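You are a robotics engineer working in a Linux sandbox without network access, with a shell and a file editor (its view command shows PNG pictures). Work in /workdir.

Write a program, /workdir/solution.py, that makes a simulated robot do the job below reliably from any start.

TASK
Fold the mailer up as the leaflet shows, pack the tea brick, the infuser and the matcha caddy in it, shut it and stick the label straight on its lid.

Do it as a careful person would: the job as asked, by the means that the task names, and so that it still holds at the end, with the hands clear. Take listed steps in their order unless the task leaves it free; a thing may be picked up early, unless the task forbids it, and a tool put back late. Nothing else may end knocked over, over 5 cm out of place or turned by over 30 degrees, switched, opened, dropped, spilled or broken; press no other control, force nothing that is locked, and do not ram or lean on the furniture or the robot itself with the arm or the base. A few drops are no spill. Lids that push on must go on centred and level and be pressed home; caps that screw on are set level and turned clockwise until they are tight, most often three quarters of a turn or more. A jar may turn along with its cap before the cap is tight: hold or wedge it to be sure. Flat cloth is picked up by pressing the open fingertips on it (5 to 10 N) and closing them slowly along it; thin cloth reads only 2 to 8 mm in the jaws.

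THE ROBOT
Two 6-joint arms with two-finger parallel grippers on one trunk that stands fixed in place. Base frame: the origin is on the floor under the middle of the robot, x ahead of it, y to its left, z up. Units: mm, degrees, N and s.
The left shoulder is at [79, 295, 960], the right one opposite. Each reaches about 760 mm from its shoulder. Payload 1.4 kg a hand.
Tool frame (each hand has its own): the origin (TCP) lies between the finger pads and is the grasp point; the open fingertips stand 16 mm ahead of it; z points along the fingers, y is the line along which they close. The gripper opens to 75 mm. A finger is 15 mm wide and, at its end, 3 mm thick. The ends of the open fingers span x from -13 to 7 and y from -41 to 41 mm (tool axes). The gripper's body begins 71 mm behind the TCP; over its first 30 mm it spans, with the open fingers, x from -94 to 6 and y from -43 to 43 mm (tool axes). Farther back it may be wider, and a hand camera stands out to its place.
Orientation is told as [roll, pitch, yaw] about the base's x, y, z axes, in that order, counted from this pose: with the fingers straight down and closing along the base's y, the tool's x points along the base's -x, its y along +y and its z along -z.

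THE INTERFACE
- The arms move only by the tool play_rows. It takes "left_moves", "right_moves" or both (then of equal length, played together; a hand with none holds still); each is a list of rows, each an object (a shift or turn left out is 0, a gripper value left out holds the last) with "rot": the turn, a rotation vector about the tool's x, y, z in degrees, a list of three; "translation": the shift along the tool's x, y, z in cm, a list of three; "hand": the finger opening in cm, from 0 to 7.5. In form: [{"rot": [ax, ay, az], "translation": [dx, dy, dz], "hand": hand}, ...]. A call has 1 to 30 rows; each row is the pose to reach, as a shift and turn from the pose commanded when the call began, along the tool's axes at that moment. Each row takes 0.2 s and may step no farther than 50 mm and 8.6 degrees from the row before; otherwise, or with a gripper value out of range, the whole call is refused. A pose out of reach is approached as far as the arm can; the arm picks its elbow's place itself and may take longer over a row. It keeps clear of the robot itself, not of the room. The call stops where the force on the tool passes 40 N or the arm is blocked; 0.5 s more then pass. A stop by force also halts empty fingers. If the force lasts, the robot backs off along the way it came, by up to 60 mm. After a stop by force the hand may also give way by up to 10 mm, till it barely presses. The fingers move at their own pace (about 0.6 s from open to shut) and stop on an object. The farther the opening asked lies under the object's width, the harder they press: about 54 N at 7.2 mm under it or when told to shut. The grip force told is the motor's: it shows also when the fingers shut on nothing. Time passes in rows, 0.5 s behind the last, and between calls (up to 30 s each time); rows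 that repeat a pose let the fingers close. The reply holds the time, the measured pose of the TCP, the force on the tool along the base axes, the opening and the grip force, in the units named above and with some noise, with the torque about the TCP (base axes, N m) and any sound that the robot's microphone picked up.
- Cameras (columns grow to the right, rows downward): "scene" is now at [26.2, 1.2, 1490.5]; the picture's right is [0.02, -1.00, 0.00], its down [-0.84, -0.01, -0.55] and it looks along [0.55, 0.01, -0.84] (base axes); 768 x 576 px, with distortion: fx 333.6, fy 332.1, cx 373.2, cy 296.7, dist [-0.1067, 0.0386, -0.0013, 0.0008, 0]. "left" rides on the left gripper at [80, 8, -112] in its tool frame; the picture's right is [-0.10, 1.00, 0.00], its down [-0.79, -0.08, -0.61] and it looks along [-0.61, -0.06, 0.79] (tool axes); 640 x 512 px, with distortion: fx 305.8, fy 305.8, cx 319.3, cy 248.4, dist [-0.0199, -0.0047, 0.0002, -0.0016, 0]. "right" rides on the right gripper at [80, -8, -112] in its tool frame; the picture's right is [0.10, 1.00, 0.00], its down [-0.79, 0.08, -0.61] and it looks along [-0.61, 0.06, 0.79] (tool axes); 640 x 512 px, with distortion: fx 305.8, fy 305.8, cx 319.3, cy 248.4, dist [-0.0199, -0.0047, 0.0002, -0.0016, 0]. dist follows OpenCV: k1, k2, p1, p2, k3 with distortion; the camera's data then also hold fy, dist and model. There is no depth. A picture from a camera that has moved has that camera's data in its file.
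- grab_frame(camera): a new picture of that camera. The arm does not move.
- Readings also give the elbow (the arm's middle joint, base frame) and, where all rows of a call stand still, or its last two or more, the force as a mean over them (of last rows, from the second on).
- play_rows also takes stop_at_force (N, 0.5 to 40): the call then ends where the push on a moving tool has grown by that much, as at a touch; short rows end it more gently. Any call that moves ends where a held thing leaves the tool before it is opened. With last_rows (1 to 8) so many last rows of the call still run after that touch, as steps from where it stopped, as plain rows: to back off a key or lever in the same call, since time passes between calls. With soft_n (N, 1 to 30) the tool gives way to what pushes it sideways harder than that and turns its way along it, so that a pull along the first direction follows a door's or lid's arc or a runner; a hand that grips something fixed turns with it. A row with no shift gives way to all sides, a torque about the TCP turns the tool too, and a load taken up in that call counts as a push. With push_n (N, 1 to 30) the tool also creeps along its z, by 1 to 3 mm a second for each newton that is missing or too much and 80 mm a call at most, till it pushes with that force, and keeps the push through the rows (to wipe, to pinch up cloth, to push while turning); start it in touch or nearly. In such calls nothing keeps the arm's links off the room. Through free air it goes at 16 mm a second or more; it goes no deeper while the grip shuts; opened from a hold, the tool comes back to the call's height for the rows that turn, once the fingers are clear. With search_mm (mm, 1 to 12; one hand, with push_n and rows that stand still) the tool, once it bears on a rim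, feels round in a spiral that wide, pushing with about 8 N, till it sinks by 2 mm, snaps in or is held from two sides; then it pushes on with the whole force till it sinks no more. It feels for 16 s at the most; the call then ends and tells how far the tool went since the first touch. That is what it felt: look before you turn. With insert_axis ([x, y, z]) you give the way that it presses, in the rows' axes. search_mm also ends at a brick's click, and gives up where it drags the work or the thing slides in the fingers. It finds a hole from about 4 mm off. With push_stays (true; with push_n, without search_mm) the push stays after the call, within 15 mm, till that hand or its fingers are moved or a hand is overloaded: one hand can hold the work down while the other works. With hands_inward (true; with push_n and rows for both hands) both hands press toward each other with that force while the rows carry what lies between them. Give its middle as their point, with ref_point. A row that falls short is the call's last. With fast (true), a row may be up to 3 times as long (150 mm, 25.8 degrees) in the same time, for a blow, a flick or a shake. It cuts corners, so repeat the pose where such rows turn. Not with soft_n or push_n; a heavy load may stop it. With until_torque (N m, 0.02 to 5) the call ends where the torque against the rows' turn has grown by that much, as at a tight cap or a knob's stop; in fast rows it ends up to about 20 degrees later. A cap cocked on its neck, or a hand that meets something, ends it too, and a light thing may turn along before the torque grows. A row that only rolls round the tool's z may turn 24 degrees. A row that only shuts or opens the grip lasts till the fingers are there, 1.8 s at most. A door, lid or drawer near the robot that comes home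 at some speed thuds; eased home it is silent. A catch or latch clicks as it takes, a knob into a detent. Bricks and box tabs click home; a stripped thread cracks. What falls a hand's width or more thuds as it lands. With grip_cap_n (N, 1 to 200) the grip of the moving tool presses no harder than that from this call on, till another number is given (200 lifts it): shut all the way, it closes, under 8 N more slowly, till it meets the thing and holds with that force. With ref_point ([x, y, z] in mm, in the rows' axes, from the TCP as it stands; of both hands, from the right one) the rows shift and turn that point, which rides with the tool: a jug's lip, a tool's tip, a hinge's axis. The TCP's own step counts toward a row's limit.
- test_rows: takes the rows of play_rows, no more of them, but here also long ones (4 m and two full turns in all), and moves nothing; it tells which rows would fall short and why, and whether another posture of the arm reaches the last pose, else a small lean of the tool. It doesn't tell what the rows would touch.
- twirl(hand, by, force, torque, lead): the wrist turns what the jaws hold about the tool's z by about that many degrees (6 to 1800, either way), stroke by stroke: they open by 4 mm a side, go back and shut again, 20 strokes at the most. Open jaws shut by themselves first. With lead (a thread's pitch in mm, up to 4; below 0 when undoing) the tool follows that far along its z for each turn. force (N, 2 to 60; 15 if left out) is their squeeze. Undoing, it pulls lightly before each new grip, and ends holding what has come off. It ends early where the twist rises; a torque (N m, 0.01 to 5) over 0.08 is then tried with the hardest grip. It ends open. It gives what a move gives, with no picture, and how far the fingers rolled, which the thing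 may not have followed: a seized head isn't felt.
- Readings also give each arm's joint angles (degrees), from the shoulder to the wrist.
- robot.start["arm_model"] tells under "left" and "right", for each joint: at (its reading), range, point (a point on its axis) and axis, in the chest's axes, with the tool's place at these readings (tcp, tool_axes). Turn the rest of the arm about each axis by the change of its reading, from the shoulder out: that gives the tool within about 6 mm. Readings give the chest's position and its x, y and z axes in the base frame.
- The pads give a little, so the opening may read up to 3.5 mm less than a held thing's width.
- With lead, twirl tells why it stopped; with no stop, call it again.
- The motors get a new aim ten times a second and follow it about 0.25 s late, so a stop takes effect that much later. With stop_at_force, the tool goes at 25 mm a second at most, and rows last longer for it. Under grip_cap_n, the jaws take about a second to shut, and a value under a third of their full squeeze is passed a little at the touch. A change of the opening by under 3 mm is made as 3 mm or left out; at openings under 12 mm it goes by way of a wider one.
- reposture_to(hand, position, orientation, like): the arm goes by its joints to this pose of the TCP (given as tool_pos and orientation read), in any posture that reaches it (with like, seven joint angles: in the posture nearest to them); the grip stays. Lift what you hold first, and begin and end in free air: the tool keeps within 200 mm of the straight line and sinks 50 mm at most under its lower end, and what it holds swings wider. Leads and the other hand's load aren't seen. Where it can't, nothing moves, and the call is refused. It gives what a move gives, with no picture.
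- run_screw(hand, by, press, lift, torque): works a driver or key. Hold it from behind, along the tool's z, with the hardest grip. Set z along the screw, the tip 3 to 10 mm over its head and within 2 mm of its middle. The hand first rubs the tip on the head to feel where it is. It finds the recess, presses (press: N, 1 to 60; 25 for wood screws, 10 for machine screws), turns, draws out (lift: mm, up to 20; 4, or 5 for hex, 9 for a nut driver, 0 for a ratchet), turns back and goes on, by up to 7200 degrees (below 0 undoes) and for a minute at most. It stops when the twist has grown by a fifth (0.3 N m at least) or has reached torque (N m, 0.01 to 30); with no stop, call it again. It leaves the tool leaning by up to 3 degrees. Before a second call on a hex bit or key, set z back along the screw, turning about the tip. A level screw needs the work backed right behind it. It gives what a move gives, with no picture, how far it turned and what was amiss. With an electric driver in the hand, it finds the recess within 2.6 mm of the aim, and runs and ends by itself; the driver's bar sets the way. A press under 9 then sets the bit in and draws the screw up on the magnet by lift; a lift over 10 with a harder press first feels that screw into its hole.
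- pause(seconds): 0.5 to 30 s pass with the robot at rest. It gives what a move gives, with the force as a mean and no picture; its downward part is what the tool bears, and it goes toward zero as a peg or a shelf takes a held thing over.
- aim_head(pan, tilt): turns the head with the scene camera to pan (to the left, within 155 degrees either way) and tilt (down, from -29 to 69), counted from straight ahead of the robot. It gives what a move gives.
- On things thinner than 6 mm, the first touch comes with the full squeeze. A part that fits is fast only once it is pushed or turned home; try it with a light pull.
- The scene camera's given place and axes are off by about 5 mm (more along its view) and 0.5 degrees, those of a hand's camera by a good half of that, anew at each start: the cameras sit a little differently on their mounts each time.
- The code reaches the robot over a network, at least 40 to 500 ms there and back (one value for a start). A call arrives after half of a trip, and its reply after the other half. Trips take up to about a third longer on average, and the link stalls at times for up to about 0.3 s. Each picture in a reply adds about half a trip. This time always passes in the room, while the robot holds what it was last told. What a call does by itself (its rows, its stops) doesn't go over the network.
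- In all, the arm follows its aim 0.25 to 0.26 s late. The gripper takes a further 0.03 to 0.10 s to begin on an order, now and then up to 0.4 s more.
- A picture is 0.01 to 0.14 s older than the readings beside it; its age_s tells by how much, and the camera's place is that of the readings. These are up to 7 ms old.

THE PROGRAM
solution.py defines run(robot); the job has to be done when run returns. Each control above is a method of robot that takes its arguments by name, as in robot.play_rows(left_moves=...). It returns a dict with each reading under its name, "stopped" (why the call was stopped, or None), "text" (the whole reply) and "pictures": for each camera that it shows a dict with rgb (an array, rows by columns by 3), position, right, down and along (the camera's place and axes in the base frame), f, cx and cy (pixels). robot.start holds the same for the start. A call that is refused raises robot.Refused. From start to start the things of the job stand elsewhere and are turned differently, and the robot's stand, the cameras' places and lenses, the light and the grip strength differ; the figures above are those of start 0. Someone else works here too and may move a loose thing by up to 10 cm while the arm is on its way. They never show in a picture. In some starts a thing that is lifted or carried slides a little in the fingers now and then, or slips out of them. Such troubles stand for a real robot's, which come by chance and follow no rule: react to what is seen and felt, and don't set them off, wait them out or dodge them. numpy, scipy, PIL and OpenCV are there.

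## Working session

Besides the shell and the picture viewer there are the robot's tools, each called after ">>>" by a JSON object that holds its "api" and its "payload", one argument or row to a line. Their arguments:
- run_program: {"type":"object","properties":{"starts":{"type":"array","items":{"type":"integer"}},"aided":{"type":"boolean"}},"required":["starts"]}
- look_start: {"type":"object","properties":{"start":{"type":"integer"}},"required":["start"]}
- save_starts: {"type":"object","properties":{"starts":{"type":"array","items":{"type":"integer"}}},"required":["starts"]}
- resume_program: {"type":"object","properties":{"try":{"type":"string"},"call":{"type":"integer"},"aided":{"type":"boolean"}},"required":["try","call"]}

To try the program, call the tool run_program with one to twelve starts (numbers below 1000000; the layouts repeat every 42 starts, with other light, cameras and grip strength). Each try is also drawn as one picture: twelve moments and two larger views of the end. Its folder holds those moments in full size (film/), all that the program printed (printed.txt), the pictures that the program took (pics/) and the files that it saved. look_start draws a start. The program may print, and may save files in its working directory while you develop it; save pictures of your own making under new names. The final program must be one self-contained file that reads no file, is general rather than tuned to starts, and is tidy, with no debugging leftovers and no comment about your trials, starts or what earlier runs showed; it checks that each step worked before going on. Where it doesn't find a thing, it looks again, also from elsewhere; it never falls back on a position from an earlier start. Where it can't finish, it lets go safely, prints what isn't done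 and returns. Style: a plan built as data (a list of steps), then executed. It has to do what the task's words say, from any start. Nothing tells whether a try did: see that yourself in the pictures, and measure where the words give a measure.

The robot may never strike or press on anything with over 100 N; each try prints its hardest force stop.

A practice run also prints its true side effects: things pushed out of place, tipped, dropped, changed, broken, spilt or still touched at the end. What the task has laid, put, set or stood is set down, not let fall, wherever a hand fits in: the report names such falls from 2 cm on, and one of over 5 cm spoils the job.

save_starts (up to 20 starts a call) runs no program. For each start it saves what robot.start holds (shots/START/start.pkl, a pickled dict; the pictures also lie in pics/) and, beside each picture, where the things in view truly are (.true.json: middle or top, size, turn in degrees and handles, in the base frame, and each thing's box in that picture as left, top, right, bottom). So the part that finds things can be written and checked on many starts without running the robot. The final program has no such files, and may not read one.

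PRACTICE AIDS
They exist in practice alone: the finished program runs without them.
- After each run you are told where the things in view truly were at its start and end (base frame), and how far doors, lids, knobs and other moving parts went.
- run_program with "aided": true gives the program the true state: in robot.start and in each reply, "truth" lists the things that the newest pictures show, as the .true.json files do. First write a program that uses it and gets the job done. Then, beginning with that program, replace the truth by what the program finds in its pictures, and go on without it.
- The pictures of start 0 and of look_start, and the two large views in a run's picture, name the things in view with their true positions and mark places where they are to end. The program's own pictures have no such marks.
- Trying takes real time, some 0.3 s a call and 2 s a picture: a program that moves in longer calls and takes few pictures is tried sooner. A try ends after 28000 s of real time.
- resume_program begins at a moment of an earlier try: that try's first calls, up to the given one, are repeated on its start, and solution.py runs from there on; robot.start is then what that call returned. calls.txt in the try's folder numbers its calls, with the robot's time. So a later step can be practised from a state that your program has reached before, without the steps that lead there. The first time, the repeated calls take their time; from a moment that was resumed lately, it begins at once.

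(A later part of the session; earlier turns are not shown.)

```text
Trouble trying to prise the front wall off the table: stopped in row 26 (left hand): the force on the tool passed its limit at 40 N (the readings are from after the stop); the commanded pose is now the measured one
Trouble trying to pack the tea brick: the left hand cannot reach [606. 390. 810.]
Trouble trying to pack the tea brick: the left hand cannot reach [605. 391. 810.]
Trouble trying to pack the tea brick: the left hand cannot reach [606. 391. 810.]
Trouble trying to pack the tea brick: the left hand cannot reach [605. 391. 810.]
Trouble trying to pack the tea brick: the left hand cannot reach [606. 390. 810.]
Not done: pack the tea brick; pack the infuser; pack the matcha caddy; fold the right wing; fold the left wing; fold the tuck flap; lead the wings inside the walls; lead the tuck flap behind the front wall; press the lid home; stick the label on

start 23: the program ran to its end; ended at 695 s after 349 calls; force stops 0; side effects: none; picture: runs/107_start23/film.png
truly, at the start (base frame, mm): mailer middle [347.0, -49.0, 741.0], turned -108.0 degrees; tea brick middle [455.0, 288.0, 755.0], turned -71.0 degrees; mailer inside top [351.0, -50.0, 743.0], turned -108.0 degrees; infuser middle [535.0, 313.0, 757.0], turned -75.0 degrees; matcha caddy middle [376.0, 276.0, 757.0], turned -75.0 degrees; label middle [348.0, -356.0, 815.0], turned -93.0 degrees; mailer right outer wall middle [310.0, -164.0, 741.0], turned to -0.0 degrees (shut 90.0, open 0.0); mailer front wall middle [269.0, -23.0, 741.0], turned to 0.0 degrees (shut 90.0, open 0.0); mailer back wall middle [426.0, -74.0, 741.0], turned to -0.0 degrees (shut 90.0, open 0.0); mailer right front ear middle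 [234.0, -132.0, 741.0], turned to -0.0 degrees (shut 90.0, open 0.0); mailer right wall top middle [300.0, -193.0, 741.0], turned to 0.0 degrees (shut 90.0, open 0.0); mailer right back ear middle [390.0, -183.0, 741.0], turned to 0.0 degrees (shut 90.0, open 0.0); mailer left inner wall middle [404.0, 124.0, 741.0], turned to 0.0 degrees (shut 90.0, open 0.0); mailer left front ear middle [305.0, 85.0, 741.0], turned to -0.0 degrees (shut 90.0, open 0.0); mailer right inner wall middle [291.0, -222.0, 741.0], turned to 0.0 degrees (shut 90.0, open 0.0); mailer left wall top middle [394.0, 96.0, 741.0], turned to 0.0 degrees (shut 90.0, open 0.0)
truly, at the end (base frame, mm): mailer middle [396.0, 18.0, 741.0], turned -90.0 degrees; label middle [397.0, -3.0, 796.0], turned -89.0 degrees; mailer left wall top middle [395.0, 109.0, 797.0], turned to 80.7 degrees (shut 90.0, open 0.0); mailer right wall top middle [397.0, -72.0, 797.0], turned to 80.2 degrees (shut 90.0, open 0.0); mailer left outer wall middle [395.0, 112.0, 769.0], turned to 89.6 degrees (shut 90.0, open 0.0); mailer right outer wall middle [397.0, -75.0, 769.0], turned to 89.6 degrees (shut 90.0, open 0.0); mailer left inner wall middle [395.0, 105.0, 771.0], turned to 98.4 degrees (shut 90.0, open 0.0); mailer right inner wall middle [397.0, -68.0, 771.0], turned to 98.9 degrees (shut 90.0, open 0.0); order tray middle [459.0, 293.0, 744.0], turned -75.0 degrees; label feeder middle [388.0, -358.0, 777.0], turned -93.0 degrees; mailer lid middle [397.0, 18.0, 794.0], turned to 91.5 degrees (shut 90.0, open 0.0); mailer front wall middle [340.0, 18.0, 769.0], turned to 89.4 degrees (shut 90.0, open 0.0); mailer back wall middle [451.0, 19.0, 769.0], turned to 91.0 degrees (shut 90.0, open 0.0); mailer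 leaflet middle [807.0, -5.0, 873.0], turned -87.0 degrees
truly, parts that move: mailer right outer wall turns from 90 (shut) to 0 (open) degrees: -0 at the start, -0.1 to 90.2 on the way, 89.6 at the end; mailer front wall turns from 90 (shut) to 0 (open) degrees: 0 at the start, 0 to 136.1 on the way, 89.4 at the end; mailer back wall turns from 90 (shut) to 0 (open) degrees: -0 at the start, -0.7 to 160.8 on the way, 91 at the end; mailer right front ear turns from 90 (shut) to 0 (open) degrees: -0 at the start, -2.6 to 154.5 on the way, 89.5 at the end; mailer right wall top turns from 90 (shut) to 0 (open) degrees: 0 at the start, 0 to 98.3 on the way, 80.2 at the end; mailer right back ear turns from 90 (shut) to 0 (open) degrees: 0 at the start, -73 to 157 on the way, 89.5 at the end; mailer left inner wall turns from 90 (shut) to 0 (open) degrees: 0 at the start, 0 to 111.5 on the way, 98.4 at the end; mailer left front ear turns from 90 (shut) to 0 (open) degrees: -0 at the start, -2.6 to 153.2 on the way, 89.5 at the end
The mailer is packed, shut and labelled.

start 24: the program ran to its end; ended at 696 s after 346 calls; force stops 0; side effects: none; picture: runs/107_start24/film.png
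truly, at the start (base frame, mm): mailer middle [354.0, -21.0, 741.0], turned -79.0 degrees; tea brick middle [418.0, 350.0, 755.0], turned -107.0 degrees; mailer inside top [358.0, -20.0, 743.0], turned -79.0 degrees; infuser middle [496.0, 324.0, 757.0], turned -111.0 degrees; matcha caddy middle [346.0, 387.0, 757.0], turned -111.0 degrees; label middle [392.0, -308.0, 815.0], turned -117.0 degrees; mailer front wall middle [273.0, -36.0, 741.0], turned to 0.0 degrees (shut 90.0, open 0.0); mailer left front ear middle [253.0, 76.0, 741.0], turned to -0.0 degrees (shut 90.0, open 0.0); mailer right front ear middle [295.0, -148.0, 741.0], turned to -0.0 degrees (shut 90.0, open 0.0); mailer left outer wall middle [332.0, 98.0, 741.0], turned to -0.0 degrees (shut 90.0, open 0.0); mailer right outer wall middle [376.0, -140.0, 741.0], turned to -0.0 degrees (shut 90.0, open 0.0); mailer back wall middle [436.0, -5.0, 741.0], turned to -0.0 degrees (shut 90.0, open 0.0); mailer left wall top middle [326.0, 129.0, 741.0], turned to 0.0 degrees (shut 90.0, open 0.0); mailer right wall top middle [382.0, -170.0, 741.0], turned to 0.0 degrees (shut 90.0, open 0.0); mailer left inner wall middle [320.0, 158.0, 741.0], turned to 0.0 degrees (shut 90.0, open 0.0); mailer left back ear middle [413.0, 107.0, 741.0], turned to 0.0 degrees (shut 90.0, open 0.0)
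truly, at the end (base frame, mm): mailer middle [398.0, 24.0, 741.0], turned -89.0 degrees; label middle [394.0, 5.0, 796.0], turned -89.0 degrees; mailer left wall top middle [397.0, 115.0, 797.0], turned to 81.2 degrees (shut 90.0, open 0.0); mailer right wall top middle [399.0, -66.0, 797.0], turned to 80.6 degrees (shut 90.0, open 0.0); mailer left outer wall middle [397.0, 118.0, 769.0], turned to 89.6 degrees (shut 90.0, open 0.0); mailer left inner wall middle [397.0, 111.0, 771.0], turned to 98.0 degrees (shut 90.0, open 0.0); mailer right outer wall middle [399.0, -69.0, 769.0], turned to 89.6 degrees (shut 90.0, open 0.0); mailer right inner wall middle [399.0, -62.0, 771.0], turned to 98.6 degrees (shut 90.0, open 0.0); label feeder middle [428.0, -326.0, 777.0], turned -117.0 degrees; order tray middle [424.0, 352.0, 744.0], turned -111.0 degrees; mailer lid middle [398.0, 24.0, 794.0], turned to 91.5 degrees (shut 90.0, open 0.0); mailer back wall middle [453.0, 25.0, 769.0], turned to 91.0 degrees (shut 90.0, open 0.0); mailer front wall middle [342.0, 24.0, 769.0], turned to 89.4 degrees (shut 90.0, open 0.0); mailer leaflet middle [779.0, -37.0, 873.0], turned -90.0 degrees
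truly, parts that move: mailer front wall turns from 90 (shut) to 0 (open) degrees: 0 at the start, 0 to 137.8 on the way, 89.4 at the end; mailer left front ear turns from 90 (shut) to 0 (open) degrees: -0 at the start, -5.4 to 154.3 on the way, 89.5 at the end; mailer right front ear turns from 90 (shut) to 0 (open) degrees: -0 at the start, -5.4 to 153.8 on the way, 89.5 at the end; mailer left outer wall turns from 90 (shut) to 0 (open) degrees: -0 at the start, -0 to 90 on the way, 89.6 at the end; mailer right outer wall turns from 90 (shut) to 0 (open) degrees: -0 at the start, -0.1 to 90.2 on the way, 89.6 at the end; mailer back wall turns from 90 (shut) to 0 (open) degrees: -0 at the start, -0.8 to 160.4 on the way, 91 at the end; mailer left wall top turns from 90 (shut) to 0 (open) degrees: 0 at the start, 0 to 98.1 on the way, 81.2 at the end; mailer right wall top turns from 90 (shut) to 0 (open) degrees: 0 at the start, -0.1 to 98.3 on the way, 80.6 at the end
The mailer is packed, shut and labelled.

start 25: the program ran to its end; ended at 551 s after 264 calls; force stops 0; side effects: none; picture: runs/107_start25/film.png
truly, at the start (base frame, mm): mailer middle [438.0, 117.0, 741.0], turned -99.0 degrees; tea brick middle [544.0, 462.0, 755.0], turned -78.0 degrees; mailer inside top [442.0, 117.0, 743.0], turned -99.0 degrees; infuser middle [626.0, 477.0, 757.0], turned -82.0 degrees; matcha caddy middle [464.0, 460.0, 757.0], turned -82.0 degrees; label middle [508.0, -214.0, 815.0], turned -87.0 degrees; label feeder middle [548.0, -211.0, 777.0], turned -87.0 degrees; mailer right inner wall middle [410.0, -63.0, 741.0], turned to 0.0 degrees (shut 90.0, open 0.0); mailer right wall top middle [414.0, -33.0, 741.0], turned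 to 0.0 degrees (shut 90.0, open 0.0); mailer right outer wall middle [419.0, -2.0, 741.0], turned to -0.0 degrees (shut 90.0, open 0.0); mailer right front ear middle [339.0, 17.0, 741.0], turned to -0.0 degrees (shut 90.0, open 0.0)
truly, at the end (base frame, mm): mailer middle [402.0, 51.0, 741.0], turned -90.0 degrees; tea brick middle [399.0, 6.0, 752.0], turned -180.0 degrees; mailer inside top [406.0, 51.0, 743.0], turned -90.0 degrees; matcha caddy middle [464.0, 460.0, 757.0], turned -82.0 degrees; label middle [508.0, -214.0, 815.0], turned -87.0 degrees; mailer left lid wing middle [471.0, 153.0, 850.0], turned to 6.3 degrees (shut 90.0, open 0.0); mailer right lid wing middle [473.0, -51.0, 849.0], turned to 0.0 degrees (shut 90.0, open 0.0); mailer left wall top middle [402.0, 142.0, 797.0], turned to 80.4 degrees (shut 90.0, open 0.0); mailer right wall top middle [402.0, -39.0, 797.0], turned to 80.0 degrees (shut 90.0, open 0.0); mailer left outer wall middle [402.0, 145.0, 769.0], turned to 89.6 degrees (shut 90.0, open 0.0); mailer right outer wall middle [402.0, -42.0, 769.0], turned to 89.6 degrees (shut 90.0, open 0.0); mailer left inner wall middle [402.0, 138.0, 771.0], turned to 98.8 degrees (shut 90.0, open 0.0); mailer right inner wall middle [402.0, -35.0, 771.0], turned to 99.1 degrees (shut 90.0, open 0.0); mailer left back ear middle [433.0, 141.0, 768.0], turned to 89.5 degrees (shut 90.0, open 0.0); mailer left front ear middle [371.0, 141.0, 768.0], turned to 89.5 degrees (shut 90.0, open 0.0); mailer right back ear middle [433.0, -39.0, 768.0], turned to 89.5 degrees (shut 90.0, open 0.0)
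truly, parts that move: mailer right inner wall turns from 90 (shut) to 0 (open) degrees: 0 at the start, 0 to 111.3 on the way, 99.1 at the end; mailer right wall top turns from 90 (shut) to 0 (open) degrees: 0 at the start, 0 to 98.3 on the way, 80 at the end; mailer right outer wall turns from 90 (shut) to 0 (open) degrees: -0 at the start, -0.1 to 90.1 on the way, 89.6 at the end; mailer right front ear turns from 90 (shut) to 0 (open) degrees: -0 at the start, -5.5 to 154.2 on the way, 89.5 at the end; mailer left front ear turns from 90 (shut) to 0 (open) degrees: -0 at the start, -5.5 to 154.5 on the way, 89.5 at the end; mailer left inner wall turns from 90 (shut) to 0 (open) degrees: 0 at the start, 0 to 111.5 on the way, 98.8 at the end; mailer left wall top turns from 90 (shut) to 0 (open) degrees: 0 at the start, 0 to 98.2 on the way, 80.4 at the end; mailer left outer wall turns from 90 (shut) to 0 (open) degrees: -0 at the start, -0 to 90 on the way, 89.6 at the end
Trouble trying to pack the infuser: the left hand cannot reach [615. 465. 846.]
Trouble trying to pack the infuser: the left hand cannot reach [615. 465. 846.]
Trouble trying to pack the infuser: the left hand cannot reach [615. 465. 846.]
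Trouble trying to pack the infuser: the left hand cannot reach [615. 465. 846.]
Trouble trying to pack the infuser: the left hand cannot reach [615. 465. 846.]
Not done: pack the infuser; pack the matcha caddy; fold the right wing; fold the left wing; fold the tuck flap; lead the wings inside the walls; lead the tuck flap behind the front wall; press the lid home; stick the label on

start 26: the program ran to its end; ended at 788 s after 410 calls; force stops 1, the hardest at 40 N; side effects: none; picture: runs/107_start26/film.png
truly, at the start (base frame, mm): mailer middle [471.0, -66.0, 741.0], turned -75.0 degrees; tea brick middle [540.0, 288.0, 755.0], turned -106.0 degrees; mailer inside top [475.0, -65.0, 743.0], turned -75.0 degrees; infuser middle [619.0, 264.0, 757.0], turned -110.0 degrees; matcha caddy middle [468.0, 323.0, 757.0], turned -110.0 degrees; label middle [482.0, -355.0, 815.0], turned -112.0 degrees; label feeder middle [519.0, -370.0, 777.0], turned -112.0 degrees; mailer right front ear middle [422.0, -197.0, 741.0], turned to -0.0 degrees (shut 90.0, open 0.0); mailer right inner wall middle [518.0, -242.0, 741.0], turned to 0.0 degrees (shut 90.0, open 0.0); mailer right wall top middle [510.0, -213.0, 741.0], turned to 0.0 degrees (shut 90.0, open 0.0); mailer right outer wall middle [502.0, -183.0, 741.0], turned to -0.0 degrees (shut 90.0, open 0.0); order tray middle [546.0, 290.0, 744.0], turned -110.0 degrees; mailer front wall middle [391.0, -87.0, 741.0], turned to 0.0 degrees (shut 90.0, open 0.0)
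truly, at the end (base frame, mm): mailer middle [220.0, 14.0, 123.0], turned 109.0 degrees; tea brick middle [404.0, -21.0, 749.0], turned 180.0 degrees; mailer inside top [224.0, 15.0, 124.0], turned 109.0 degrees; infuser middle [619.0, 264.0, 757.0], turned -110.0 degrees; matcha caddy middle [467.0, 323.0, 757.0], turned -110.0 degrees; label middle [482.0, -355.0, 815.0], turned -112.0 degrees; label feeder middle [519.0, -370.0, 777.0], turned -112.0 degrees; order tray middle [546.0, 290.0, 744.0], turned -110.0 degrees
truly, parts that move: mailer right front ear turns from 90 (shut) to 0 (open) degrees: -0 at the start, -6.9 to 154.2 on the way, 89.5 at the end; mailer right inner wall turns from 90 (shut) to 0 (open) degrees: 0 at the start, 0 to 112.1 on the way, 99.1 at the end; mailer right wall top turns from 90 (shut) to 0 (open) degrees: 0 at the start, 0 to 98.3 on the way, 80 at the end; mailer right outer wall turns from 90 (shut) to 0 (open) degrees: -0 at the start, -0.1 to 90.2 on the way, 89.6 at the end; mailer front wall turns from 90 (shut) to 0 (open) degrees: 0 at the start, 0 to 138.3 on the way, 89.8 at the end; mailer left outer wall turns from 90 (shut) to 0 (open) degrees: -0 at the start, -0 to 90.2 on the way, 89.6 at the end; mailer left wall top turns from 90 (shut) to 0 (open) degrees: 0.1 at the start, 0 to 98.3 on the way, 80.6 at the end; mailer left inner wall turns from 90 (shut) to 0 (open) degrees: 0 at the start, 0 to 112.3 on the way, 98.6 at the end
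Trouble trying to fold the front wall up: stopped in row 2 (right hand): the force on the tool passed its limit at 40 N (the readings are from after the stop); the commanded pose is now the measured one
Trouble trying to pack the tea brick: the mailer is not in sight
Trouble trying to pack the tea brick: the tea brick is not in sight
Trouble trying to pack the tea brick: the mailer is not in sight
Trouble trying to pack the tea brick: the tea brick is not in sight
Trouble trying to pack the tea brick: the mailer is not in sight
Trouble trying to pack the tea brick: the tea brick is not in sight
Trouble trying to pack the tea brick: the mailer is not in sight
Trouble trying to pack the tea brick: the tea brick is not in sight
Trouble trying to pack the tea brick: the mailer is not in sight
Not done: pack the tea brick; pack the infuser; pack the matcha caddy; fold the right wing; fold the left wing; fold the tuck flap; lead the wings inside the walls; lead the tuck flap behind the front wall; press the lid home; stick the label on

start 27: the program ran to its end; ended at 754 s after 379 calls; force stops 0; side effects: none; picture: runs/107_start27/film.png
truly, at the start (base frame, mm): mailer middle [306.0, -12.0, 741.0], turned -84.0 degrees; tea brick middle [354.0, 318.0, 755.0], turned -84.0 degrees; mailer inside top [310.0, -11.0, 743.0], turned -84.0 degrees; infuser middle [437.0, 324.0, 757.0], turned -88.0 degrees; matcha caddy middle [273.0, 324.0, 757.0], turned -88.0 degrees; label middle [310.0, -390.0, 815.0], turned -90.0 degrees; mailer right outer wall middle [319.0, -132.0, 741.0], turned to -0.0 degrees (shut 90.0, open 0.0); mailer left inner wall middle [286.0, 170.0, 741.0], turned to 0.0 degrees (shut 90.0, open 0.0); mailer right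 wall top middle [323.0, -162.0, 741.0], turned to 0.0 degrees (shut 90.0, open 0.0); mailer right back ear middle [400.0, -116.0, 741.0], turned to 0.0 degrees (shut 90.0, open 0.0); mailer left wall top middle [289.0, 139.0, 741.0], turned to 0.0 degrees (shut 90.0, open 0.0); mailer right front ear middle [237.0, -134.0, 741.0], turned to -0.0 degrees (shut 90.0, open 0.0); mailer right inner wall middle [326.0, -193.0, 741.0], turned to 0.0 degrees (shut 90.0, open 0.0); mailer left back ear middle [375.0, 111.0, 741.0], turned to 0.0 degrees (shut 90.0, open 0.0); mailer left outer wall middle [293.0, 109.0, 741.0], turned to -0.0 degrees (shut 90.0, open 0.0); order tray middle [359.0, 322.0, 744.0], turned -88.0 degrees
truly, at the end (base frame, mm): mailer middle [396.0, 25.0, 741.0], turned -89.0 degrees; label middle [393.0, 10.0, 796.0], turned -85.0 degrees; mailer left wall top middle [394.0, 115.0, 797.0], turned to 80.9 degrees (shut 90.0, open 0.0); mailer right wall top middle [397.0, -65.0, 797.0], turned to 80.3 degrees (shut 90.0, open 0.0); mailer left outer wall middle [394.0, 118.0, 769.0], turned to 89.6 degrees (shut 90.0, open 0.0); mailer right outer wall middle [398.0, -69.0, 769.0], turned to 89.6 degrees (shut 90.0, open 0.0); mailer left inner wall middle [394.0, 111.0, 771.0], turned to 98.3 degrees (shut 90.0, open 0.0); mailer right inner wall middle [397.0, -62.0, 771.0], turned to 98.9 degrees (shut 90.0, open 0.0); order tray middle [359.0, 322.0, 744.0], turned -88.0 degrees; mailer lid middle [396.0, 25.0, 794.0], turned to 91.5 degrees (shut 90.0, open 0.0); label feeder middle [350.0, -390.0, 777.0], turned -90.0 degrees; mailer back wall middle [451.0, 26.0, 769.0], turned to 91.0 degrees (shut 90.0, open 0.0); mailer front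 wall middle [340.0, 24.0, 769.0], turned to 89.4 degrees (shut 90.0, open 0.0); mailer leaflet middle [731.0, 10.0, 873.0], turned -80.0 degrees
truly, parts that move: mailer right outer wall turns from 90 (shut) to 0 (open) degrees: -0 at the start, -0.1 to 90.3 on the way, 89.6 at the end; mailer left inner wall turns from 90 (shut) to 0 (open) degrees: 0 at the start, 0 to 106.4 on the way, 98.3 at the end; mailer right wall top turns from 90 (shut) to 0 (open) degrees: 0 at the start, 0 to 98.5 on the way, 80.3 at the end; mailer right back ear turns from 90 (shut) to 0 (open) degrees: 0 at the start, -71 to 156.8 on the way, 89.5 at the end; mailer left wall top turns from 90 (shut) to 0 (open) degrees: 0 at the start, 0 to 98.1 on the way, 80.9 at the end; mailer right front ear turns from 90 (shut) to 0 (open) degrees: -0 at the start, -8.7 to 154.1 on the way, 89.5 at the end; mailer right inner wall turns from 90 (shut) to 0 (open) degrees: 0 at the start, 0 to 111.5 on the way, 98.9 at the end; mailer left back ear turns from 90 (shut) to 0 (open) degrees: 0 at the start, -71 to 152.6 on the way, 89.5 at the end
Trouble trying to stick the label on: the label has stayed on its feeder
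The mailer is packed, shut and labelled.

start 28: the program ran to its end; ended at 765 s after 385 calls; force stops 0; side effects: none; picture: runs/107_start28/film.png
truly, at the start (base frame, mm): mailer middle [348.0, -34.0, 741.0], turned -93.0 degrees; tea brick middle [403.0, 368.0, 755.0], turned 68.0 degrees; mailer inside top [352.0, -35.0, 743.0], turned -93.0 degrees; infuser middle [326.0, 401.0, 757.0], turned 64.0 degrees; matcha caddy middle [471.0, 326.0, 757.0], turned 64.0 degrees; label middle [357.0, -344.0, 815.0], turned -98.0 degrees; mailer front wall middle [266.0, -30.0, 741.0], turned to 0.0 degrees (shut 90.0, open 0.0); mailer left front ear middle [273.0, 84.0, 741.0], turned to -0.0 degrees (shut 90.0, open 0.0); mailer right front ear middle [261.0, -144.0, 741.0], turned to -0.0 degrees (shut 90.0, open 0.0); mailer left inner wall middle [358.0, 147.0, 741.0], turned to 0.0 degrees (shut 90.0, open 0.0); mailer left outer wall middle [355.0, 86.0, 741.0], turned to -0.0 degrees (shut 90.0, open 0.0); order tray middle [397.0, 367.0, 744.0], turned 64.0 degrees; mailer right outer wall middle [342.0, -155.0, 741.0], turned to -0.0 degrees (shut 90.0, open 0.0); mailer back wall middle [431.0, -39.0, 741.0], turned to -0.0 degrees (shut 90.0, open 0.0); mailer left wall top middle [356.0, 117.0, 741.0], turned to 0.0 degrees (shut 90.0, open 0.0); mailer right wall top middle [340.0, -186.0, 741.0], turned to 0.0 degrees (shut 90.0, open 0.0)
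truly, at the end (base frame, mm): mailer middle [395.0, 39.0, 741.0], turned -89.0 degrees; label middle [399.0, 19.0, 796.0], turned -89.0 degrees; mailer left wall top middle [394.0, 130.0, 797.0], turned to 80.8 degrees (shut 90.0, open 0.0); mailer right wall top middle [396.0, -51.0, 797.0], turned to 80.4 degrees (shut 90.0, open 0.0); mailer left outer wall middle [394.0, 133.0, 769.0], turned to 89.6 degrees (shut 90.0, open 0.0); mailer left inner wall middle [394.0, 126.0, 771.0], turned to 98.3 degrees (shut 90.0, open 0.0); mailer right outer wall middle [396.0, -54.0, 769.0], turned to 89.6 degrees (shut 90.0, open 0.0); mailer right inner wall middle [396.0, -47.0, 771.0], turned to 98.7 degrees (shut 90.0, open 0.0); order tray middle [397.0, 367.0, 744.0], turned 64.0 degrees; label feeder middle [397.0, -349.0, 777.0], turned -98.0 degrees; mailer lid middle [396.0, 39.0, 794.0], turned to 91.5 degrees (shut 90.0, open 0.0); mailer back wall middle [450.0, 40.0, 769.0], turned to 91.0 degrees (shut 90.0, open 0.0); mailer front wall middle [340.0, 39.0, 769.0], turned to 89.4 degrees (shut 90.0, open 0.0); mailer leaflet middle [789.0, 22.0, 873.0], turned -95.0 degrees
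truly, parts that move: mailer front wall turns from 90 (shut) to 0 (open) degrees: 0 at the start, 0 to 137.2 on the way, 89.4 at the end; mailer left front ear turns from 90 (shut) to 0 (open) degrees: -0 at the start, -4.2 to 154 on the way, 89.5 at the end; mailer right front ear turns from 90 (shut) to 0 (open) degrees: -0 at the start, -4.2 to 154 on the way, 89.5 at the end; mailer left inner wall turns from 90 (shut) to 0 (open) degrees: 0 at the start, 0 to 112.1 on the way, 98.3 at the end; mailer left outer wall turns from 90 (shut) to 0 (open) degrees: -0 at the start, -0 to 90.1 on the way, 89.6 at the end; mailer right outer wall turns from 90 (shut) to 0 (open) degrees: -0 at the start, -0.1 to 90.3 on the way, 89.6 at the end; mailer back wall turns from 90 (shut) to 0 (open) degrees: -0 at the start, -0.7 to 160.9 on the way, 91 at the end; mailer left wall top turns from 90 (shut) to 0 (open) degrees: 0 at the start, 0 to 98.2 on the way, 80.8 at the end
Trouble trying to pack the infuser: the infuser cannot be made out from close by
The mailer is packed, shut and labelled.

start 29: the program ran to its end; ended at 829 s after 402 calls; force stops 0; side effects: none; picture: runs/107_start29/film.png
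truly, at the start (base frame, mm): mailer middle [475.0, 47.0, 741.0], turned -106.0 degrees; tea brick middle [545.0, 354.0, 755.0], turned 89.0 degrees; mailer inside top [479.0, 46.0, 743.0], turned -106.0 degrees; infuser middle [462.0, 356.0, 757.0], turned 85.0 degrees; matcha caddy middle [624.0, 338.0, 757.0], turned 85.0 degrees; label middle [534.0, -300.0, 815.0], turned -107.0 degrees; label feeder middle [572.0, -311.0, 777.0], turned -107.0 degrees; mailer right inner wall middle [423.0, -128.0, 741.0], turned to 0.0 degrees (shut 90.0, open 0.0); mailer right wall top middle [432.0, -99.0, 741.0], turned to 0.0 degrees (shut 90.0, open 0.0); mailer right outer wall middle [441.0, -69.0, 741.0], turned to -0.0 degrees (shut 90.0, open 0.0); mailer right front ear middle [364.0, -39.0, 741.0], turned to -0.0 degrees (shut 90.0, open 0.0); order tray middle [540.0, 350.0, 744.0], turned 85.0 degrees; mailer right back ear middle [521.0, -85.0, 741.0], turned to 0.0 degrees (shut 90.0, open 0.0)
truly, at the end (base frame, mm): mailer middle [432.0, 23.0, 741.0], turned -92.0 degrees; label middle [426.0, 3.0, 796.0], turned -93.0 degrees; mailer left wall top middle [435.0, 113.0, 797.0], turned to 81.1 degrees (shut 90.0, open 0.0); mailer right wall top middle [430.0, -67.0, 797.0], turned to 80.5 degrees (shut 90.0, open 0.0); mailer left outer wall middle [435.0, 116.0, 769.0], turned to 89.6 degrees (shut 90.0, open 0.0); mailer right outer wall middle [430.0, -70.0, 769.0], turned to 89.6 degrees (shut 90.0, open 0.0); mailer left inner wall middle [435.0, 109.0, 771.0], turned to 98.1 degrees (shut 90.0, open 0.0); mailer right inner wall middle [430.0, -63.0, 771.0], turned to 98.6 degrees (shut 90.0, open 0.0); mailer lid middle [433.0, 23.0, 794.0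], turned to 91.5 degrees (shut 90.0, open 0.0); mailer front wall middle [377.0, 25.0, 769.0], turned to 89.4 degrees (shut 90.0, open 0.0); mailer tuck flap middle [380.0, 25.0, 768.0], turned to 88.0 degrees (shut 90.0, open 0.0); order tray middle [540.0, 350.0, 744.0], turned 85.0 degrees; label feeder middle [572.0, -311.0, 777.0], turned -107.0 degrees; mailer back wall middle [487.0, 21.0, 769.0], turned to 91.0 degrees (shut 90.0, open 0.0)
truly, parts that move: mailer right inner wall turns from 90 (shut) to 0 (open) degrees: 0 at the start, 0 to 111.6 on the way, 98.6 at the end; mailer right wall top turns from 90 (shut) to 0 (open) degrees: 0 at the start, 0 to 98.4 on the way, 80.5 at the end; mailer right outer wall turns from 90 (shut) to 0 (open) degrees: -0 at the start, -0.1 to 90.3 on the way, 89.6 at the end; mailer right front ear turns from 90 (shut) to 0 (open) degrees: -0 at the start, -3.8 to 153.5 on the way, 89.5 at the end; mailer right back ear turns from 90 (shut) to 0 (open) degrees: 0 at the start, -71.3 to 156.8 on the way, 89.5 at the end; mailer left front ear turns from 90 (shut) to 0 (open) degrees: -0 at the start, -3.8 to 152.8 on the way, 89.5 at the end; mailer left inner wall turns from 90 (shut) to 0 (open) degrees: 0 at the start, 0 to 111.3 on the way, 98.1 at the end; mailer left wall top turns from 90 (shut) to 0 (open) degrees: 0 at the start, 0 to 98.1 on the way, 81.1 at the end
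Trouble trying to pack the infuser: the infuser is not in the fingers
Trouble trying to fold the tuck flap: the left hand cannot reach [531. 112. 971.]
Trouble trying to fold the tuck flap: the left hand cannot reach [526. 111. 972.]
The mailer is packed, shut and labelled.

start 30: the program ran to its end; ended at 751 s after 348 calls; force stops 0; side effects: none; picture: runs/107_start30/film.png
truly, at the start (base frame, mm): mailer middle [420.0, -76.0, 741.0], turned -98.0 degrees; tea brick middle [488.0, 322.0, 755.0], turned 109.0 degrees; mailer inside top [424.0, -76.0, 743.0], turned -98.0 degrees; infuser middle [409.0, 297.0, 757.0], turned 105.0 degrees; matcha caddy middle [568.0, 334.0, 757.0], turned 105.0 degrees; label middle [472.0, -388.0, 815.0], turned -94.0 degrees; label feeder middle [511.0, -391.0, 777.0], turned -94.0 degrees; mailer right inner wall middle [396.0, -256.0, 741.0], turned to 0.0 degrees (shut 90.0, open 0.0); mailer right wall top middle [400.0, -226.0, 741.0], turned to 0.0 degrees (shut 90.0, open 0.0); order tray middle [484.0, 317.0, 744.0], turned 105.0 degrees; mailer right front ear middle [324.0, -178.0, 741.0], turned to -0.0 degrees (shut 90.0, open 0.0); mailer right outer wall middle [404.0, -196.0, 741.0], turned to -0.0 degrees (shut 90.0, open 0.0); mailer right back ear middle [486.0, -200.0, 741.0], turned to 0.0 degrees (shut 90.0, open 0.0)
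truly, at the end (base frame, mm): mailer middle [384.0, 32.0, 741.0], turned -89.0 degrees; label middle [384.0, 10.0, 796.0], turned -89.0 degrees; mailer left wall top middle [382.0, 122.0, 797.0], turned to 80.4 degrees (shut 90.0, open 0.0); mailer right wall top middle [385.0, -58.0, 797.0], turned to 81.2 degrees (shut 90.0, open 0.0); mailer left outer wall middle [382.0, 126.0, 769.0], turned to 89.6 degrees (shut 90.0, open 0.0); mailer left inner wall middle [383.0, 119.0, 771.0], turned to 98.7 degrees (shut 90.0, open 0.0); mailer right outer wall middle [385.0, -61.0, 769.0], turned to 89.6 degrees (shut 90.0, open 0.0); mailer right inner wall middle [385.0, -54.0, 771.0], turned to 98.0 degrees (shut 90.0, open 0.0); order tray middle [484.0, 317.0, 744.0], turned 105.0 degrees; mailer lid middle [385.0, 32.0, 794.0], turned to 91.5 degrees (shut 90.0, open 0.0); mailer back wall middle [439.0, 33.0, 769.0], turned to 91.0 degrees (shut 90.0, open 0.0); mailer front wall middle [328.0, 31.0, 769.0], turned to 89.4 degrees (shut 90.0, open 0.0); label feeder middle [511.0, -391.0, 777.0], turned -94.0 degrees
truly, parts that move: mailer right inner wall turns from 90 (shut) to 0 (open) degrees: 0 at the start, 0 to 102.3 on the way, 98 at the end; mailer right wall top turns from 90 (shut) to 0 (open) degrees: 0 at the start, 0 to 98.4 on the way, 81.2 at the end; mailer right front ear turns from 90 (shut) to 0 (open) degrees: -0 at the start, -11.3 to 154.6 on the way, 89.5 at the end; mailer right outer wall turns from 90 (shut) to 0 (open) degrees: -0 at the start, -0.1 to 90.2 on the way, 89.6 at the end; mailer right back ear turns from 90 (shut) to 0 (open) degrees: 0 at the start, -72.1 to 155.3 on the way, 89.5 at the end; mailer left outer wall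 turns from 90 (shut) to 0 (open) degrees: -0 at the start, -0 to 90.3 on the way, 89.6 at the end; mailer left wall top turns from 90 (shut) to 0 (open) degrees: 0.1 at the start, 0.1 to 98.1 on the way, 80.4 at the end; mailer left inner wall turns from 90 (shut) to 0 (open) degrees: 0 at the start, 0 to 111.4 on the way, 98.7 at the end
The mailer is packed, shut and labelled.

start 31: the program ran to its end; ended at 727 s after 364 calls; force stops 0; side effects: none; picture: runs/107_start31/film.png
truly, at the start (base frame, mm): mailer middle [322.0, 12.0, 741.0], turned -110.0 degrees; tea brick middle [405.0, 365.0, 755.0], turned -115.0 degrees; mailer inside top [326.0, 11.0, 743.0], turned -110.0 degrees; infuser middle [479.0, 328.0, 757.0], turned -119.0 degrees; matcha caddy middle [340.0, 412.0, 757.0], turned -119.0 degrees; label middle [353.0, -322.0, 815.0], turned -88.0 degrees; mailer right outer wall middle [281.0, -102.0, 741.0], turned to -0.0 degrees (shut 90.0, open 0.0); mailer right front ear middle [206.0, -68.0, 741.0], turned to -0.0 degrees (shut 90.0, open 0.0); order tray middle [411.0, 366.0, 744.0], turned -119.0 degrees; mailer right wall top middle [270.0, -131.0, 741.0], turned to 0.0 degrees (shut 90.0, open 0.0); mailer front wall middle [244.0, 40.0, 741.0], turned to 0.0 degrees (shut 90.0, open 0.0); mailer right inner wall middle [260.0, -159.0, 741.0], turned to 0.0 degrees (shut 90.0, open 0.0); mailer right back ear middle [360.0, -123.0, 741.0], turned to 0.0 degrees (shut 90.0, open 0.0); mailer back wall middle [400.0, -16.0, 741.0], turned to -0.0 degrees (shut 90.0, open 0.0); mailer left inner wall middle [384.0, 183.0, 741.0], turned to 0.0 degrees (shut 90.0, open 0.0); mailer right lid wing middle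 [443.0, -140.0, 741.0], turned to 0.0 degrees (shut 90.0, open 0.0)
truly, at the end (base frame, mm): mailer middle [390.0, 49.0, 741.0], turned -97.0 degrees; tea brick middle [381.0, 3.0, 752.0], turned 173.0 degrees; infuser middle [372.0, 49.0, 754.0], turned -169.0 degrees; label middle [353.0, -322.0, 815.0], turned -88.0 degrees; mailer left lid wing middle [401.0, 128.0, 822.0], turned to 94.6 degrees (shut 90.0, open 0.0); mailer left wall top middle [401.0, 138.0, 797.0], turned to 80.6 degrees (shut 90.0, open 0.0); mailer right lid wing middle [383.0, -31.0, 822.0], turned to 94.5 degrees (shut 90.0, open 0.0); mailer right wall top middle [380.0, -41.0, 797.0], turned to 80.5 degrees (shut 90.0, open 0.0); mailer left outer wall middle [401.0, 142.0, 769.0], turned to 89.6 degrees (shut 90.0, open 0.0); mailer left inner wall middle [400.0, 135.0, 771.0], turned to 98.6 degrees (shut 90.0, open 0.0); mailer right outer wall middle [379.0, -44.0, 769.0], turned to 89.6 degrees (shut 90.0, open 0.0); mailer right inner wall middle [380.0, -37.0, 771.0], turned to 98.6 degrees (shut 90.0, open 0.0); order tray middle [411.0, 366.0, 744.0], turned -119.0 degrees; label feeder middle [393.0, -321.0, 777.0], turned -88.0 degrees; mailer tuck flap middle [348.0, 54.0, 864.0], turned to 69.6 degrees (shut 90.0, open 0.0); mailer lid middle [407.0, 47.0, 835.0], turned to 43.4 degrees (shut 90.0, open 0.0)
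truly, parts that move: mailer right outer wall turns from 90 (shut) to 0 (open) degrees: -0 at the start, -0.1 to 90.3 on the way, 89.6 at the end; mailer right front ear turns from 90 (shut) to 0 (open) degrees: -0 at the start, -4.7 to 153.7 on the way, 89.5 at the end; mailer right wall top turns from 90 (shut) to 0 (open) degrees: 0 at the start, 0 to 98.3 on the way, 80.5 at the end; mailer front wall turns from 90 (shut) to 0 (open) degrees: 0 at the start, 0 to 137.5 on the way, 89.4 at the end; mailer right inner wall turns from 90 (shut) to 0 (open) degrees: 0 at the start, 0 to 111.4 on the way, 98.6 at the end; mailer right back ear turns from 90 (shut) to 0 (open) degrees: 0 at the start, -73.4 to 156.9 on the way, 89.5 at the end; mailer back wall turns from 90 (shut) to 0 (open) degrees: -0 at the start, -0.6 to 161 on the way, 91.4 at the end; mailer left inner wall turns from 90 (shut) to 0 (open) degrees: 0 at the start, 0 to 113.1 on the way, 98.6 at the end
Not done: lead the tuck flap behind the front wall; press the lid home; stick the label on
```

```bash
cd /workdir; for d in runs/107_*; do echo "== $d $(cut -c1-130 $d/printed.txt)"; done
```

```text
== runs/107_start20 The mailer is packed, shut and labelled.
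== runs/107_start21 Trouble trying to fold the front wall up: stopped in row 1 (right hand): the force on the tool passed its limit at 40 N (the readi
The mailer is packed, shut and labelled.
== runs/107_start22 Trouble trying to prise the front wall off the table: stopped in row 26 (left hand): the force on the tool passed its limit at 40 
Trouble trying to pack the tea brick: the left hand cannot reach [606. 390. 810.]
Trouble trying to pack the tea brick: the left hand cannot reach [605. 391. 810.]
Trouble trying to pack the tea brick: the left hand cannot reach [606. 391. 810.]
Trouble trying to pack the tea brick: the left hand cannot reach [605. 391. 810.]
Trouble trying to pack the tea brick: the left hand cannot reach [606. 390. 810.]
Not done: pack the tea brick; pack the infuser; pack the matcha caddy; fold the right wing; fold the left wing; fold the tuck flap
== runs/107_start23 The mailer is packed, shut and labelled.
== runs/107_start24 The mailer is packed, shut and labelled.
== runs/107_start25 Trouble trying to pack the infuser: the left hand cannot reach [615. 465. 846.]
Trouble trying to pack the infuser: the left hand cannot reach [615. 465. 846.]
Trouble trying to pack the infuser: the left hand cannot reach [615. 465. 846.]
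Trouble trying to pack the infuser: the left hand cannot reach [615. 465. 846.]
Trouble trying to pack the infuser: the left hand cannot reach [615. 465. 846.]
Not done: pack the infuser; pack the matcha caddy; fold the right wing; fold the left wing; fold the tuck flap; lead the wings ins
== runs/107_start26 Trouble trying to fold the front wall up: stopped in row 2 (right hand): the force on the tool passed its limit at 40 N (the readi
Trouble trying to pack the tea brick: the mailer is not in sight
Trouble trying to pack the tea brick: the tea brick is not in sight
Trouble trying to pack the tea brick: the mailer is not in sight
Trouble trying to pack the tea brick: the tea brick is not in sight
Trouble trying to pack the tea brick: the mailer is not in sight
Trouble trying to pack the tea brick: the tea brick is not in sight
Trouble trying to pack the tea brick: the mailer is not in sight
Trouble trying to pack the tea brick: the tea brick is not in sight
Trouble trying to pack the tea brick: the mailer is not in sight
Not done: pack the tea brick; pack the infuser; pack the matcha caddy; fold the right wing; fold the left wing; fold the tuck flap
== runs/107_start27 Trouble trying to stick the label on: the label has stayed on its feeder
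The mailer is packed, shut and labelled.
== runs/107_start28 Trouble trying to pack the infuser: the infuser cannot be made out from close by
The mailer is packed, shut and labelled.
== runs/107_start29 Trouble trying to pack the infuser: the infuser is not in the fingers
Trouble trying to fold the tuck flap: the left hand cannot reach [531. 112. 971.]
Trouble trying to fold the tuck flap: the left hand cannot reach [526. 111. 972.]
The mailer is packed, shut and labelled.
== runs/107_start30 The mailer is packed, shut and labelled.
== runs/107_start31 Not done: lead the tuck flap behind the front wall; press the lid home; stick the label on
```

```bash
cd /workdir && wc -l src/*.py && cat src/e_job.py
```

```text
  132 src/aa_geom.py
   47 src/ab_card.py
  105 src/b_camera.py
   99 src/bb_fit.py
  122 src/bc_things.py
  236 src/c_rig.py
  166 src/e_job.py
  168 src/f_fold.py
  120 src/g_sides.py
  142 src/h_pack.py
   69 src/i_label.py
   62 src/z_plan.py
 1468 total


# ---------------------------------------------------------------- what the robot knows, and its basic moves

MIRRORS = {"left": np.eye(4), "right": np.diag([1.0, -1.0, 1.0, 1.0])}


def lean(back, out, spin):
    """Axes of the left hand: it leans toward the lid and to the left; spin turns its camera from the front to the left."""
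    return turn((-out, back, 0)) @ turn(-Z * spin) @ FINGERS_DOWN


def to(point, axes, finger=0, **more):
    """A waypoint in the mailer's frame; the tip of a finger that far along the closing line goes to the point."""
    return At(frame(point, axes) @ frame((-2, -finger, 0)), **more)


WATCH = to((-10, 200, 125), lean(-8, 35, 70), grip=75)
HEAD_AIMS = [(0, 58), (20, 53), (-20, 53), (0, 66)]


class Job:
    """Paths are written for the left hand in the mailer's frame; the right hand takes their mirror image."""

    def __init__(self, rig):
        self.rig = rig
        self.hands = rig.hands
        self.box = on_table(400, 0, 0)
        self.folds = {}
        self.expected = {}
        self.locked = set()
        self.places = {}
        self.room = {}
        self.taken = {}

    def placed(self, hand, at, base=None):
        base = (self.box if base is None else base) @ MIRRORS[hand]
        at = copy.copy(at)
        if at.pose is not None:
            at.pose = base @ at.pose @ MIRRORS[hand]
        if at.push is not None:
            at.push = base[:3, :3] @ at.push
        return at

    def move(self, hand, path, other=None, base=None, **options):
        paths = {hand: path, OTHER[hand]: other} if other else {hand: path}
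        self.rig.move({name: [self.placed(name, at, base) for at in some] for name, some in paths.items()}, **options)

    def local(self, hand, pose):
        return MIRRORS[hand] @ inverse(self.box) @ pose @ MIRRORS[hand]

    def shifted(self, hand, shift, **more):
        return At(frame(shift) @ self.local(hand, self.hands[hand].goal), **more)

    def braced(self, hand, path, **options):
        """The other hand, which holds the mailer down, takes up the level part of the push."""
        down = self.hands[OTHER[hand]].push * Z
        bracing = [At() if at.push is None else At(push=down + np.clip(at.push * (-0.7, 0.7, 0), -4, 4)) for at in path]
        self.move(hand, path, bracing, **options)

    def steer(self, hand, path):
        """Pushes along a path, learning from each lag what force the card takes."""
        arm, extra, last = self.hands[hand], np.zeros(3), path[0].push
        for at in path:
            extra, last = Rotation.align_vectors([at.push], [last])[0].apply(extra), at.push
            for _ in range(3):
                self.braced(hand, [At(at.pose, at.grip, at.push + extra)], speed=50)
                lag, levers = gap(arm.goal, arm.pose)[:3], arm_levers(hand, arm.angles)
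                more = 0.7 * np.linalg.solve(1000 * levers / JOINT_STIFFNESS @ levers.T + np.eye(3), lag)
                extra += more @ (self.box @ MIRRORS[hand])[:3, :3] / max(1, np.linalg.norm(more) / 2.5)
                if np.linalg.norm(lag) < 6:
                    break

    def bear(self, hand, way, travel):
        """Pushes harder and harder till the fingers have gone that far, then lets the crease settle."""
        arm, way = self.hands[hand], self.placed(hand, At(push=way)).push
        start = arm.pose
        for _ in range(12):
            self.rig.move({hand: [At(push=arm.push + 2 * way)]})
            if gap(arm.pose, start)[:3] @ way > travel or np.linalg.norm(arm.force) > 31:
                break
        self.rig.move({hand: [At(push=arm.push - 4 * way), At(rows=22)]})

    def hold(self, hand, point, axes, force):
        self.move(hand, [to((point[0] - 45, max(point[1], 170), 110), axes, grip=0, speed=220),
                         to((point[0] - 12, point[1] + 15, 70), axes), to((*point, 12), axes),
                         to((*point, CARD), axes, speed=25), At(push=-force * Z)])

    def let_go(self, hand):
        self.move(hand, [At(push=0, rows=4), self.shifted(hand, (-12, 15, 70)), self.shifted(hand, (-45, 100, 110))])

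    def stand_back(self):
        self.rig.move({hand: [At(frame((270, s * 480, 940), FINGERS_DOWN), 75)] for hand, s in SIDE.items()}, speed=220)

    def between_things(self, y, left, right):
        """The y nearest to the wished one that leaves so much room to the goods and to the feeder."""
        low, high = self.room["right"] + right, self.room["left"] - left
        return np.clip(y, low, high) if low < high else (2 * low + high) / 3

    def sight(self, cameras=HANDS):
        """Measures where the mailer lies and how its creases stand: as expected, as they were, or in between."""
        pictures = [self.rig.look(camera) for camera in ("scene", *cameras)]
        before = {**dict.fromkeys(self.expected, 0), **self.folds}
        spreads = {"box": (15, 15, 6), **{name: 12 for name in before if name not in self.locked}}
        spreads.update({picture: (1, 1, 1, 0.25, 0.25, 0.25) for picture in pictures})
        fits = []
        for share in (1, 0.5, 0) if self.expected else (0,):
            folds = {name: angle + share * (self.expected.get(name, angle) - angle) for name, angle in before.items()}
            found, _, shares = fit_mailer(pictures, self.box, folds, spreads)
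            fits.append((found["support"] * (1 + 0.005 * share), np.mean(shares), found))
        _, fitting, found = max(fits, key=lambda fit: fit[0])
        require(fitting > 0.5, "the mailer does not look as it should")
        self.box, self.folds, self.expected = found["box"], {name: found[name] for name in before}, {}

    def search(self, name, seeker, least):
        """Looks over the table, turning the head elsewhere if need be. Returns a place and the picture that shows it."""
        self.stand_back()
        for aim in HEAD_AIMS:
            self.rig.turn_head(*aim)
            picture = self.rig.look("scene")
            self.rig.turn_head(*HEAD_AIMS[0])
            place, score = seeker(picture)
            if score > least:
                return place, picture
        raise Trouble(f"the {name} is not in sight")

    def search_mailer(self, least):
        self.box, picture = self.search("mailer", lambda seen: seek_mailer(seen, on_table(400, 0, 0), self.folds), least)
        return picture

    def search_thing(self, name, reach):
        self.places[name], _ = self.search(name, lambda seen: seek_thing(seen, name, frame(SEARCH_MIDDLES[name]), reach), 0.3)

    def inspect(self):
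        """Looks at the mailer from both sides; if it is not where it was, looks for it."""
        watch = [WATCH, At()]
        for again in (True, False):
            self.move("left", watch, watch, on_table(410, np.clip(self.box[1, 3], -120, 160), 0), speed=220)
            with contextlib.suppress(Trouble if again else ()):
                return self.sight()
            self.search_mailer(0.3)

    def find(self, hand, name):
        """Looks at a thing from close by; if it is not there, looks over the whole table first."""
        for _ in range(3):
            place = self.places[name]
            heading = atan(place[1, 3] - 300 * SIDE[hand], place[0, 3] - 60)
            view = frame(place[:3, 3] + 100 * Z, turn(Z * heading) @ lean(-25, 0, 0))
            self.rig.move({hand: [At(view, 75), At()]}, speed=220)
            self.places[name], score = seek_thing(self.rig.look(hand), name, frame(place[:3, 3]), 50)
            if score > 0.5 and np.linalg.norm(gap(self.places[name], place)[:3]) < 25:
                return self.places[name]
            self.search_thing(name, 330)
        raise Trouble(f"the {name} cannot be made out from close by")

    def withdraw(self):
        """After trouble: stops pushing, puts back what is still held, and draws both hands up and away."""
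        self.rig.move({hand: [At(push=0)] for hand in HANDS})
        for hand, arm in self.hands.items():
            origin = self.taken.pop(hand, None)
            if origin is not None and (arm.grip == 0 or arm.opening > arm.grip + 1):
                self.rig.move({hand: [At(frame(90 * Z) @ arm.goal), At(frame(90 * Z) @ origin), At(origin, speed=60)]})
            self.rig.move({hand: [At(grip=arm.opening + 14)]}, grip_cap_n=200)
        for hand, arm in self.hands.items():
            self.rig.move({hand: [At(frame((-10, 30 * SIDE[hand], max(TABLE + 130 - arm.goal[2, 3], 40))) @ arm.goal)]}, speed=80)
        self.stand_back()
```

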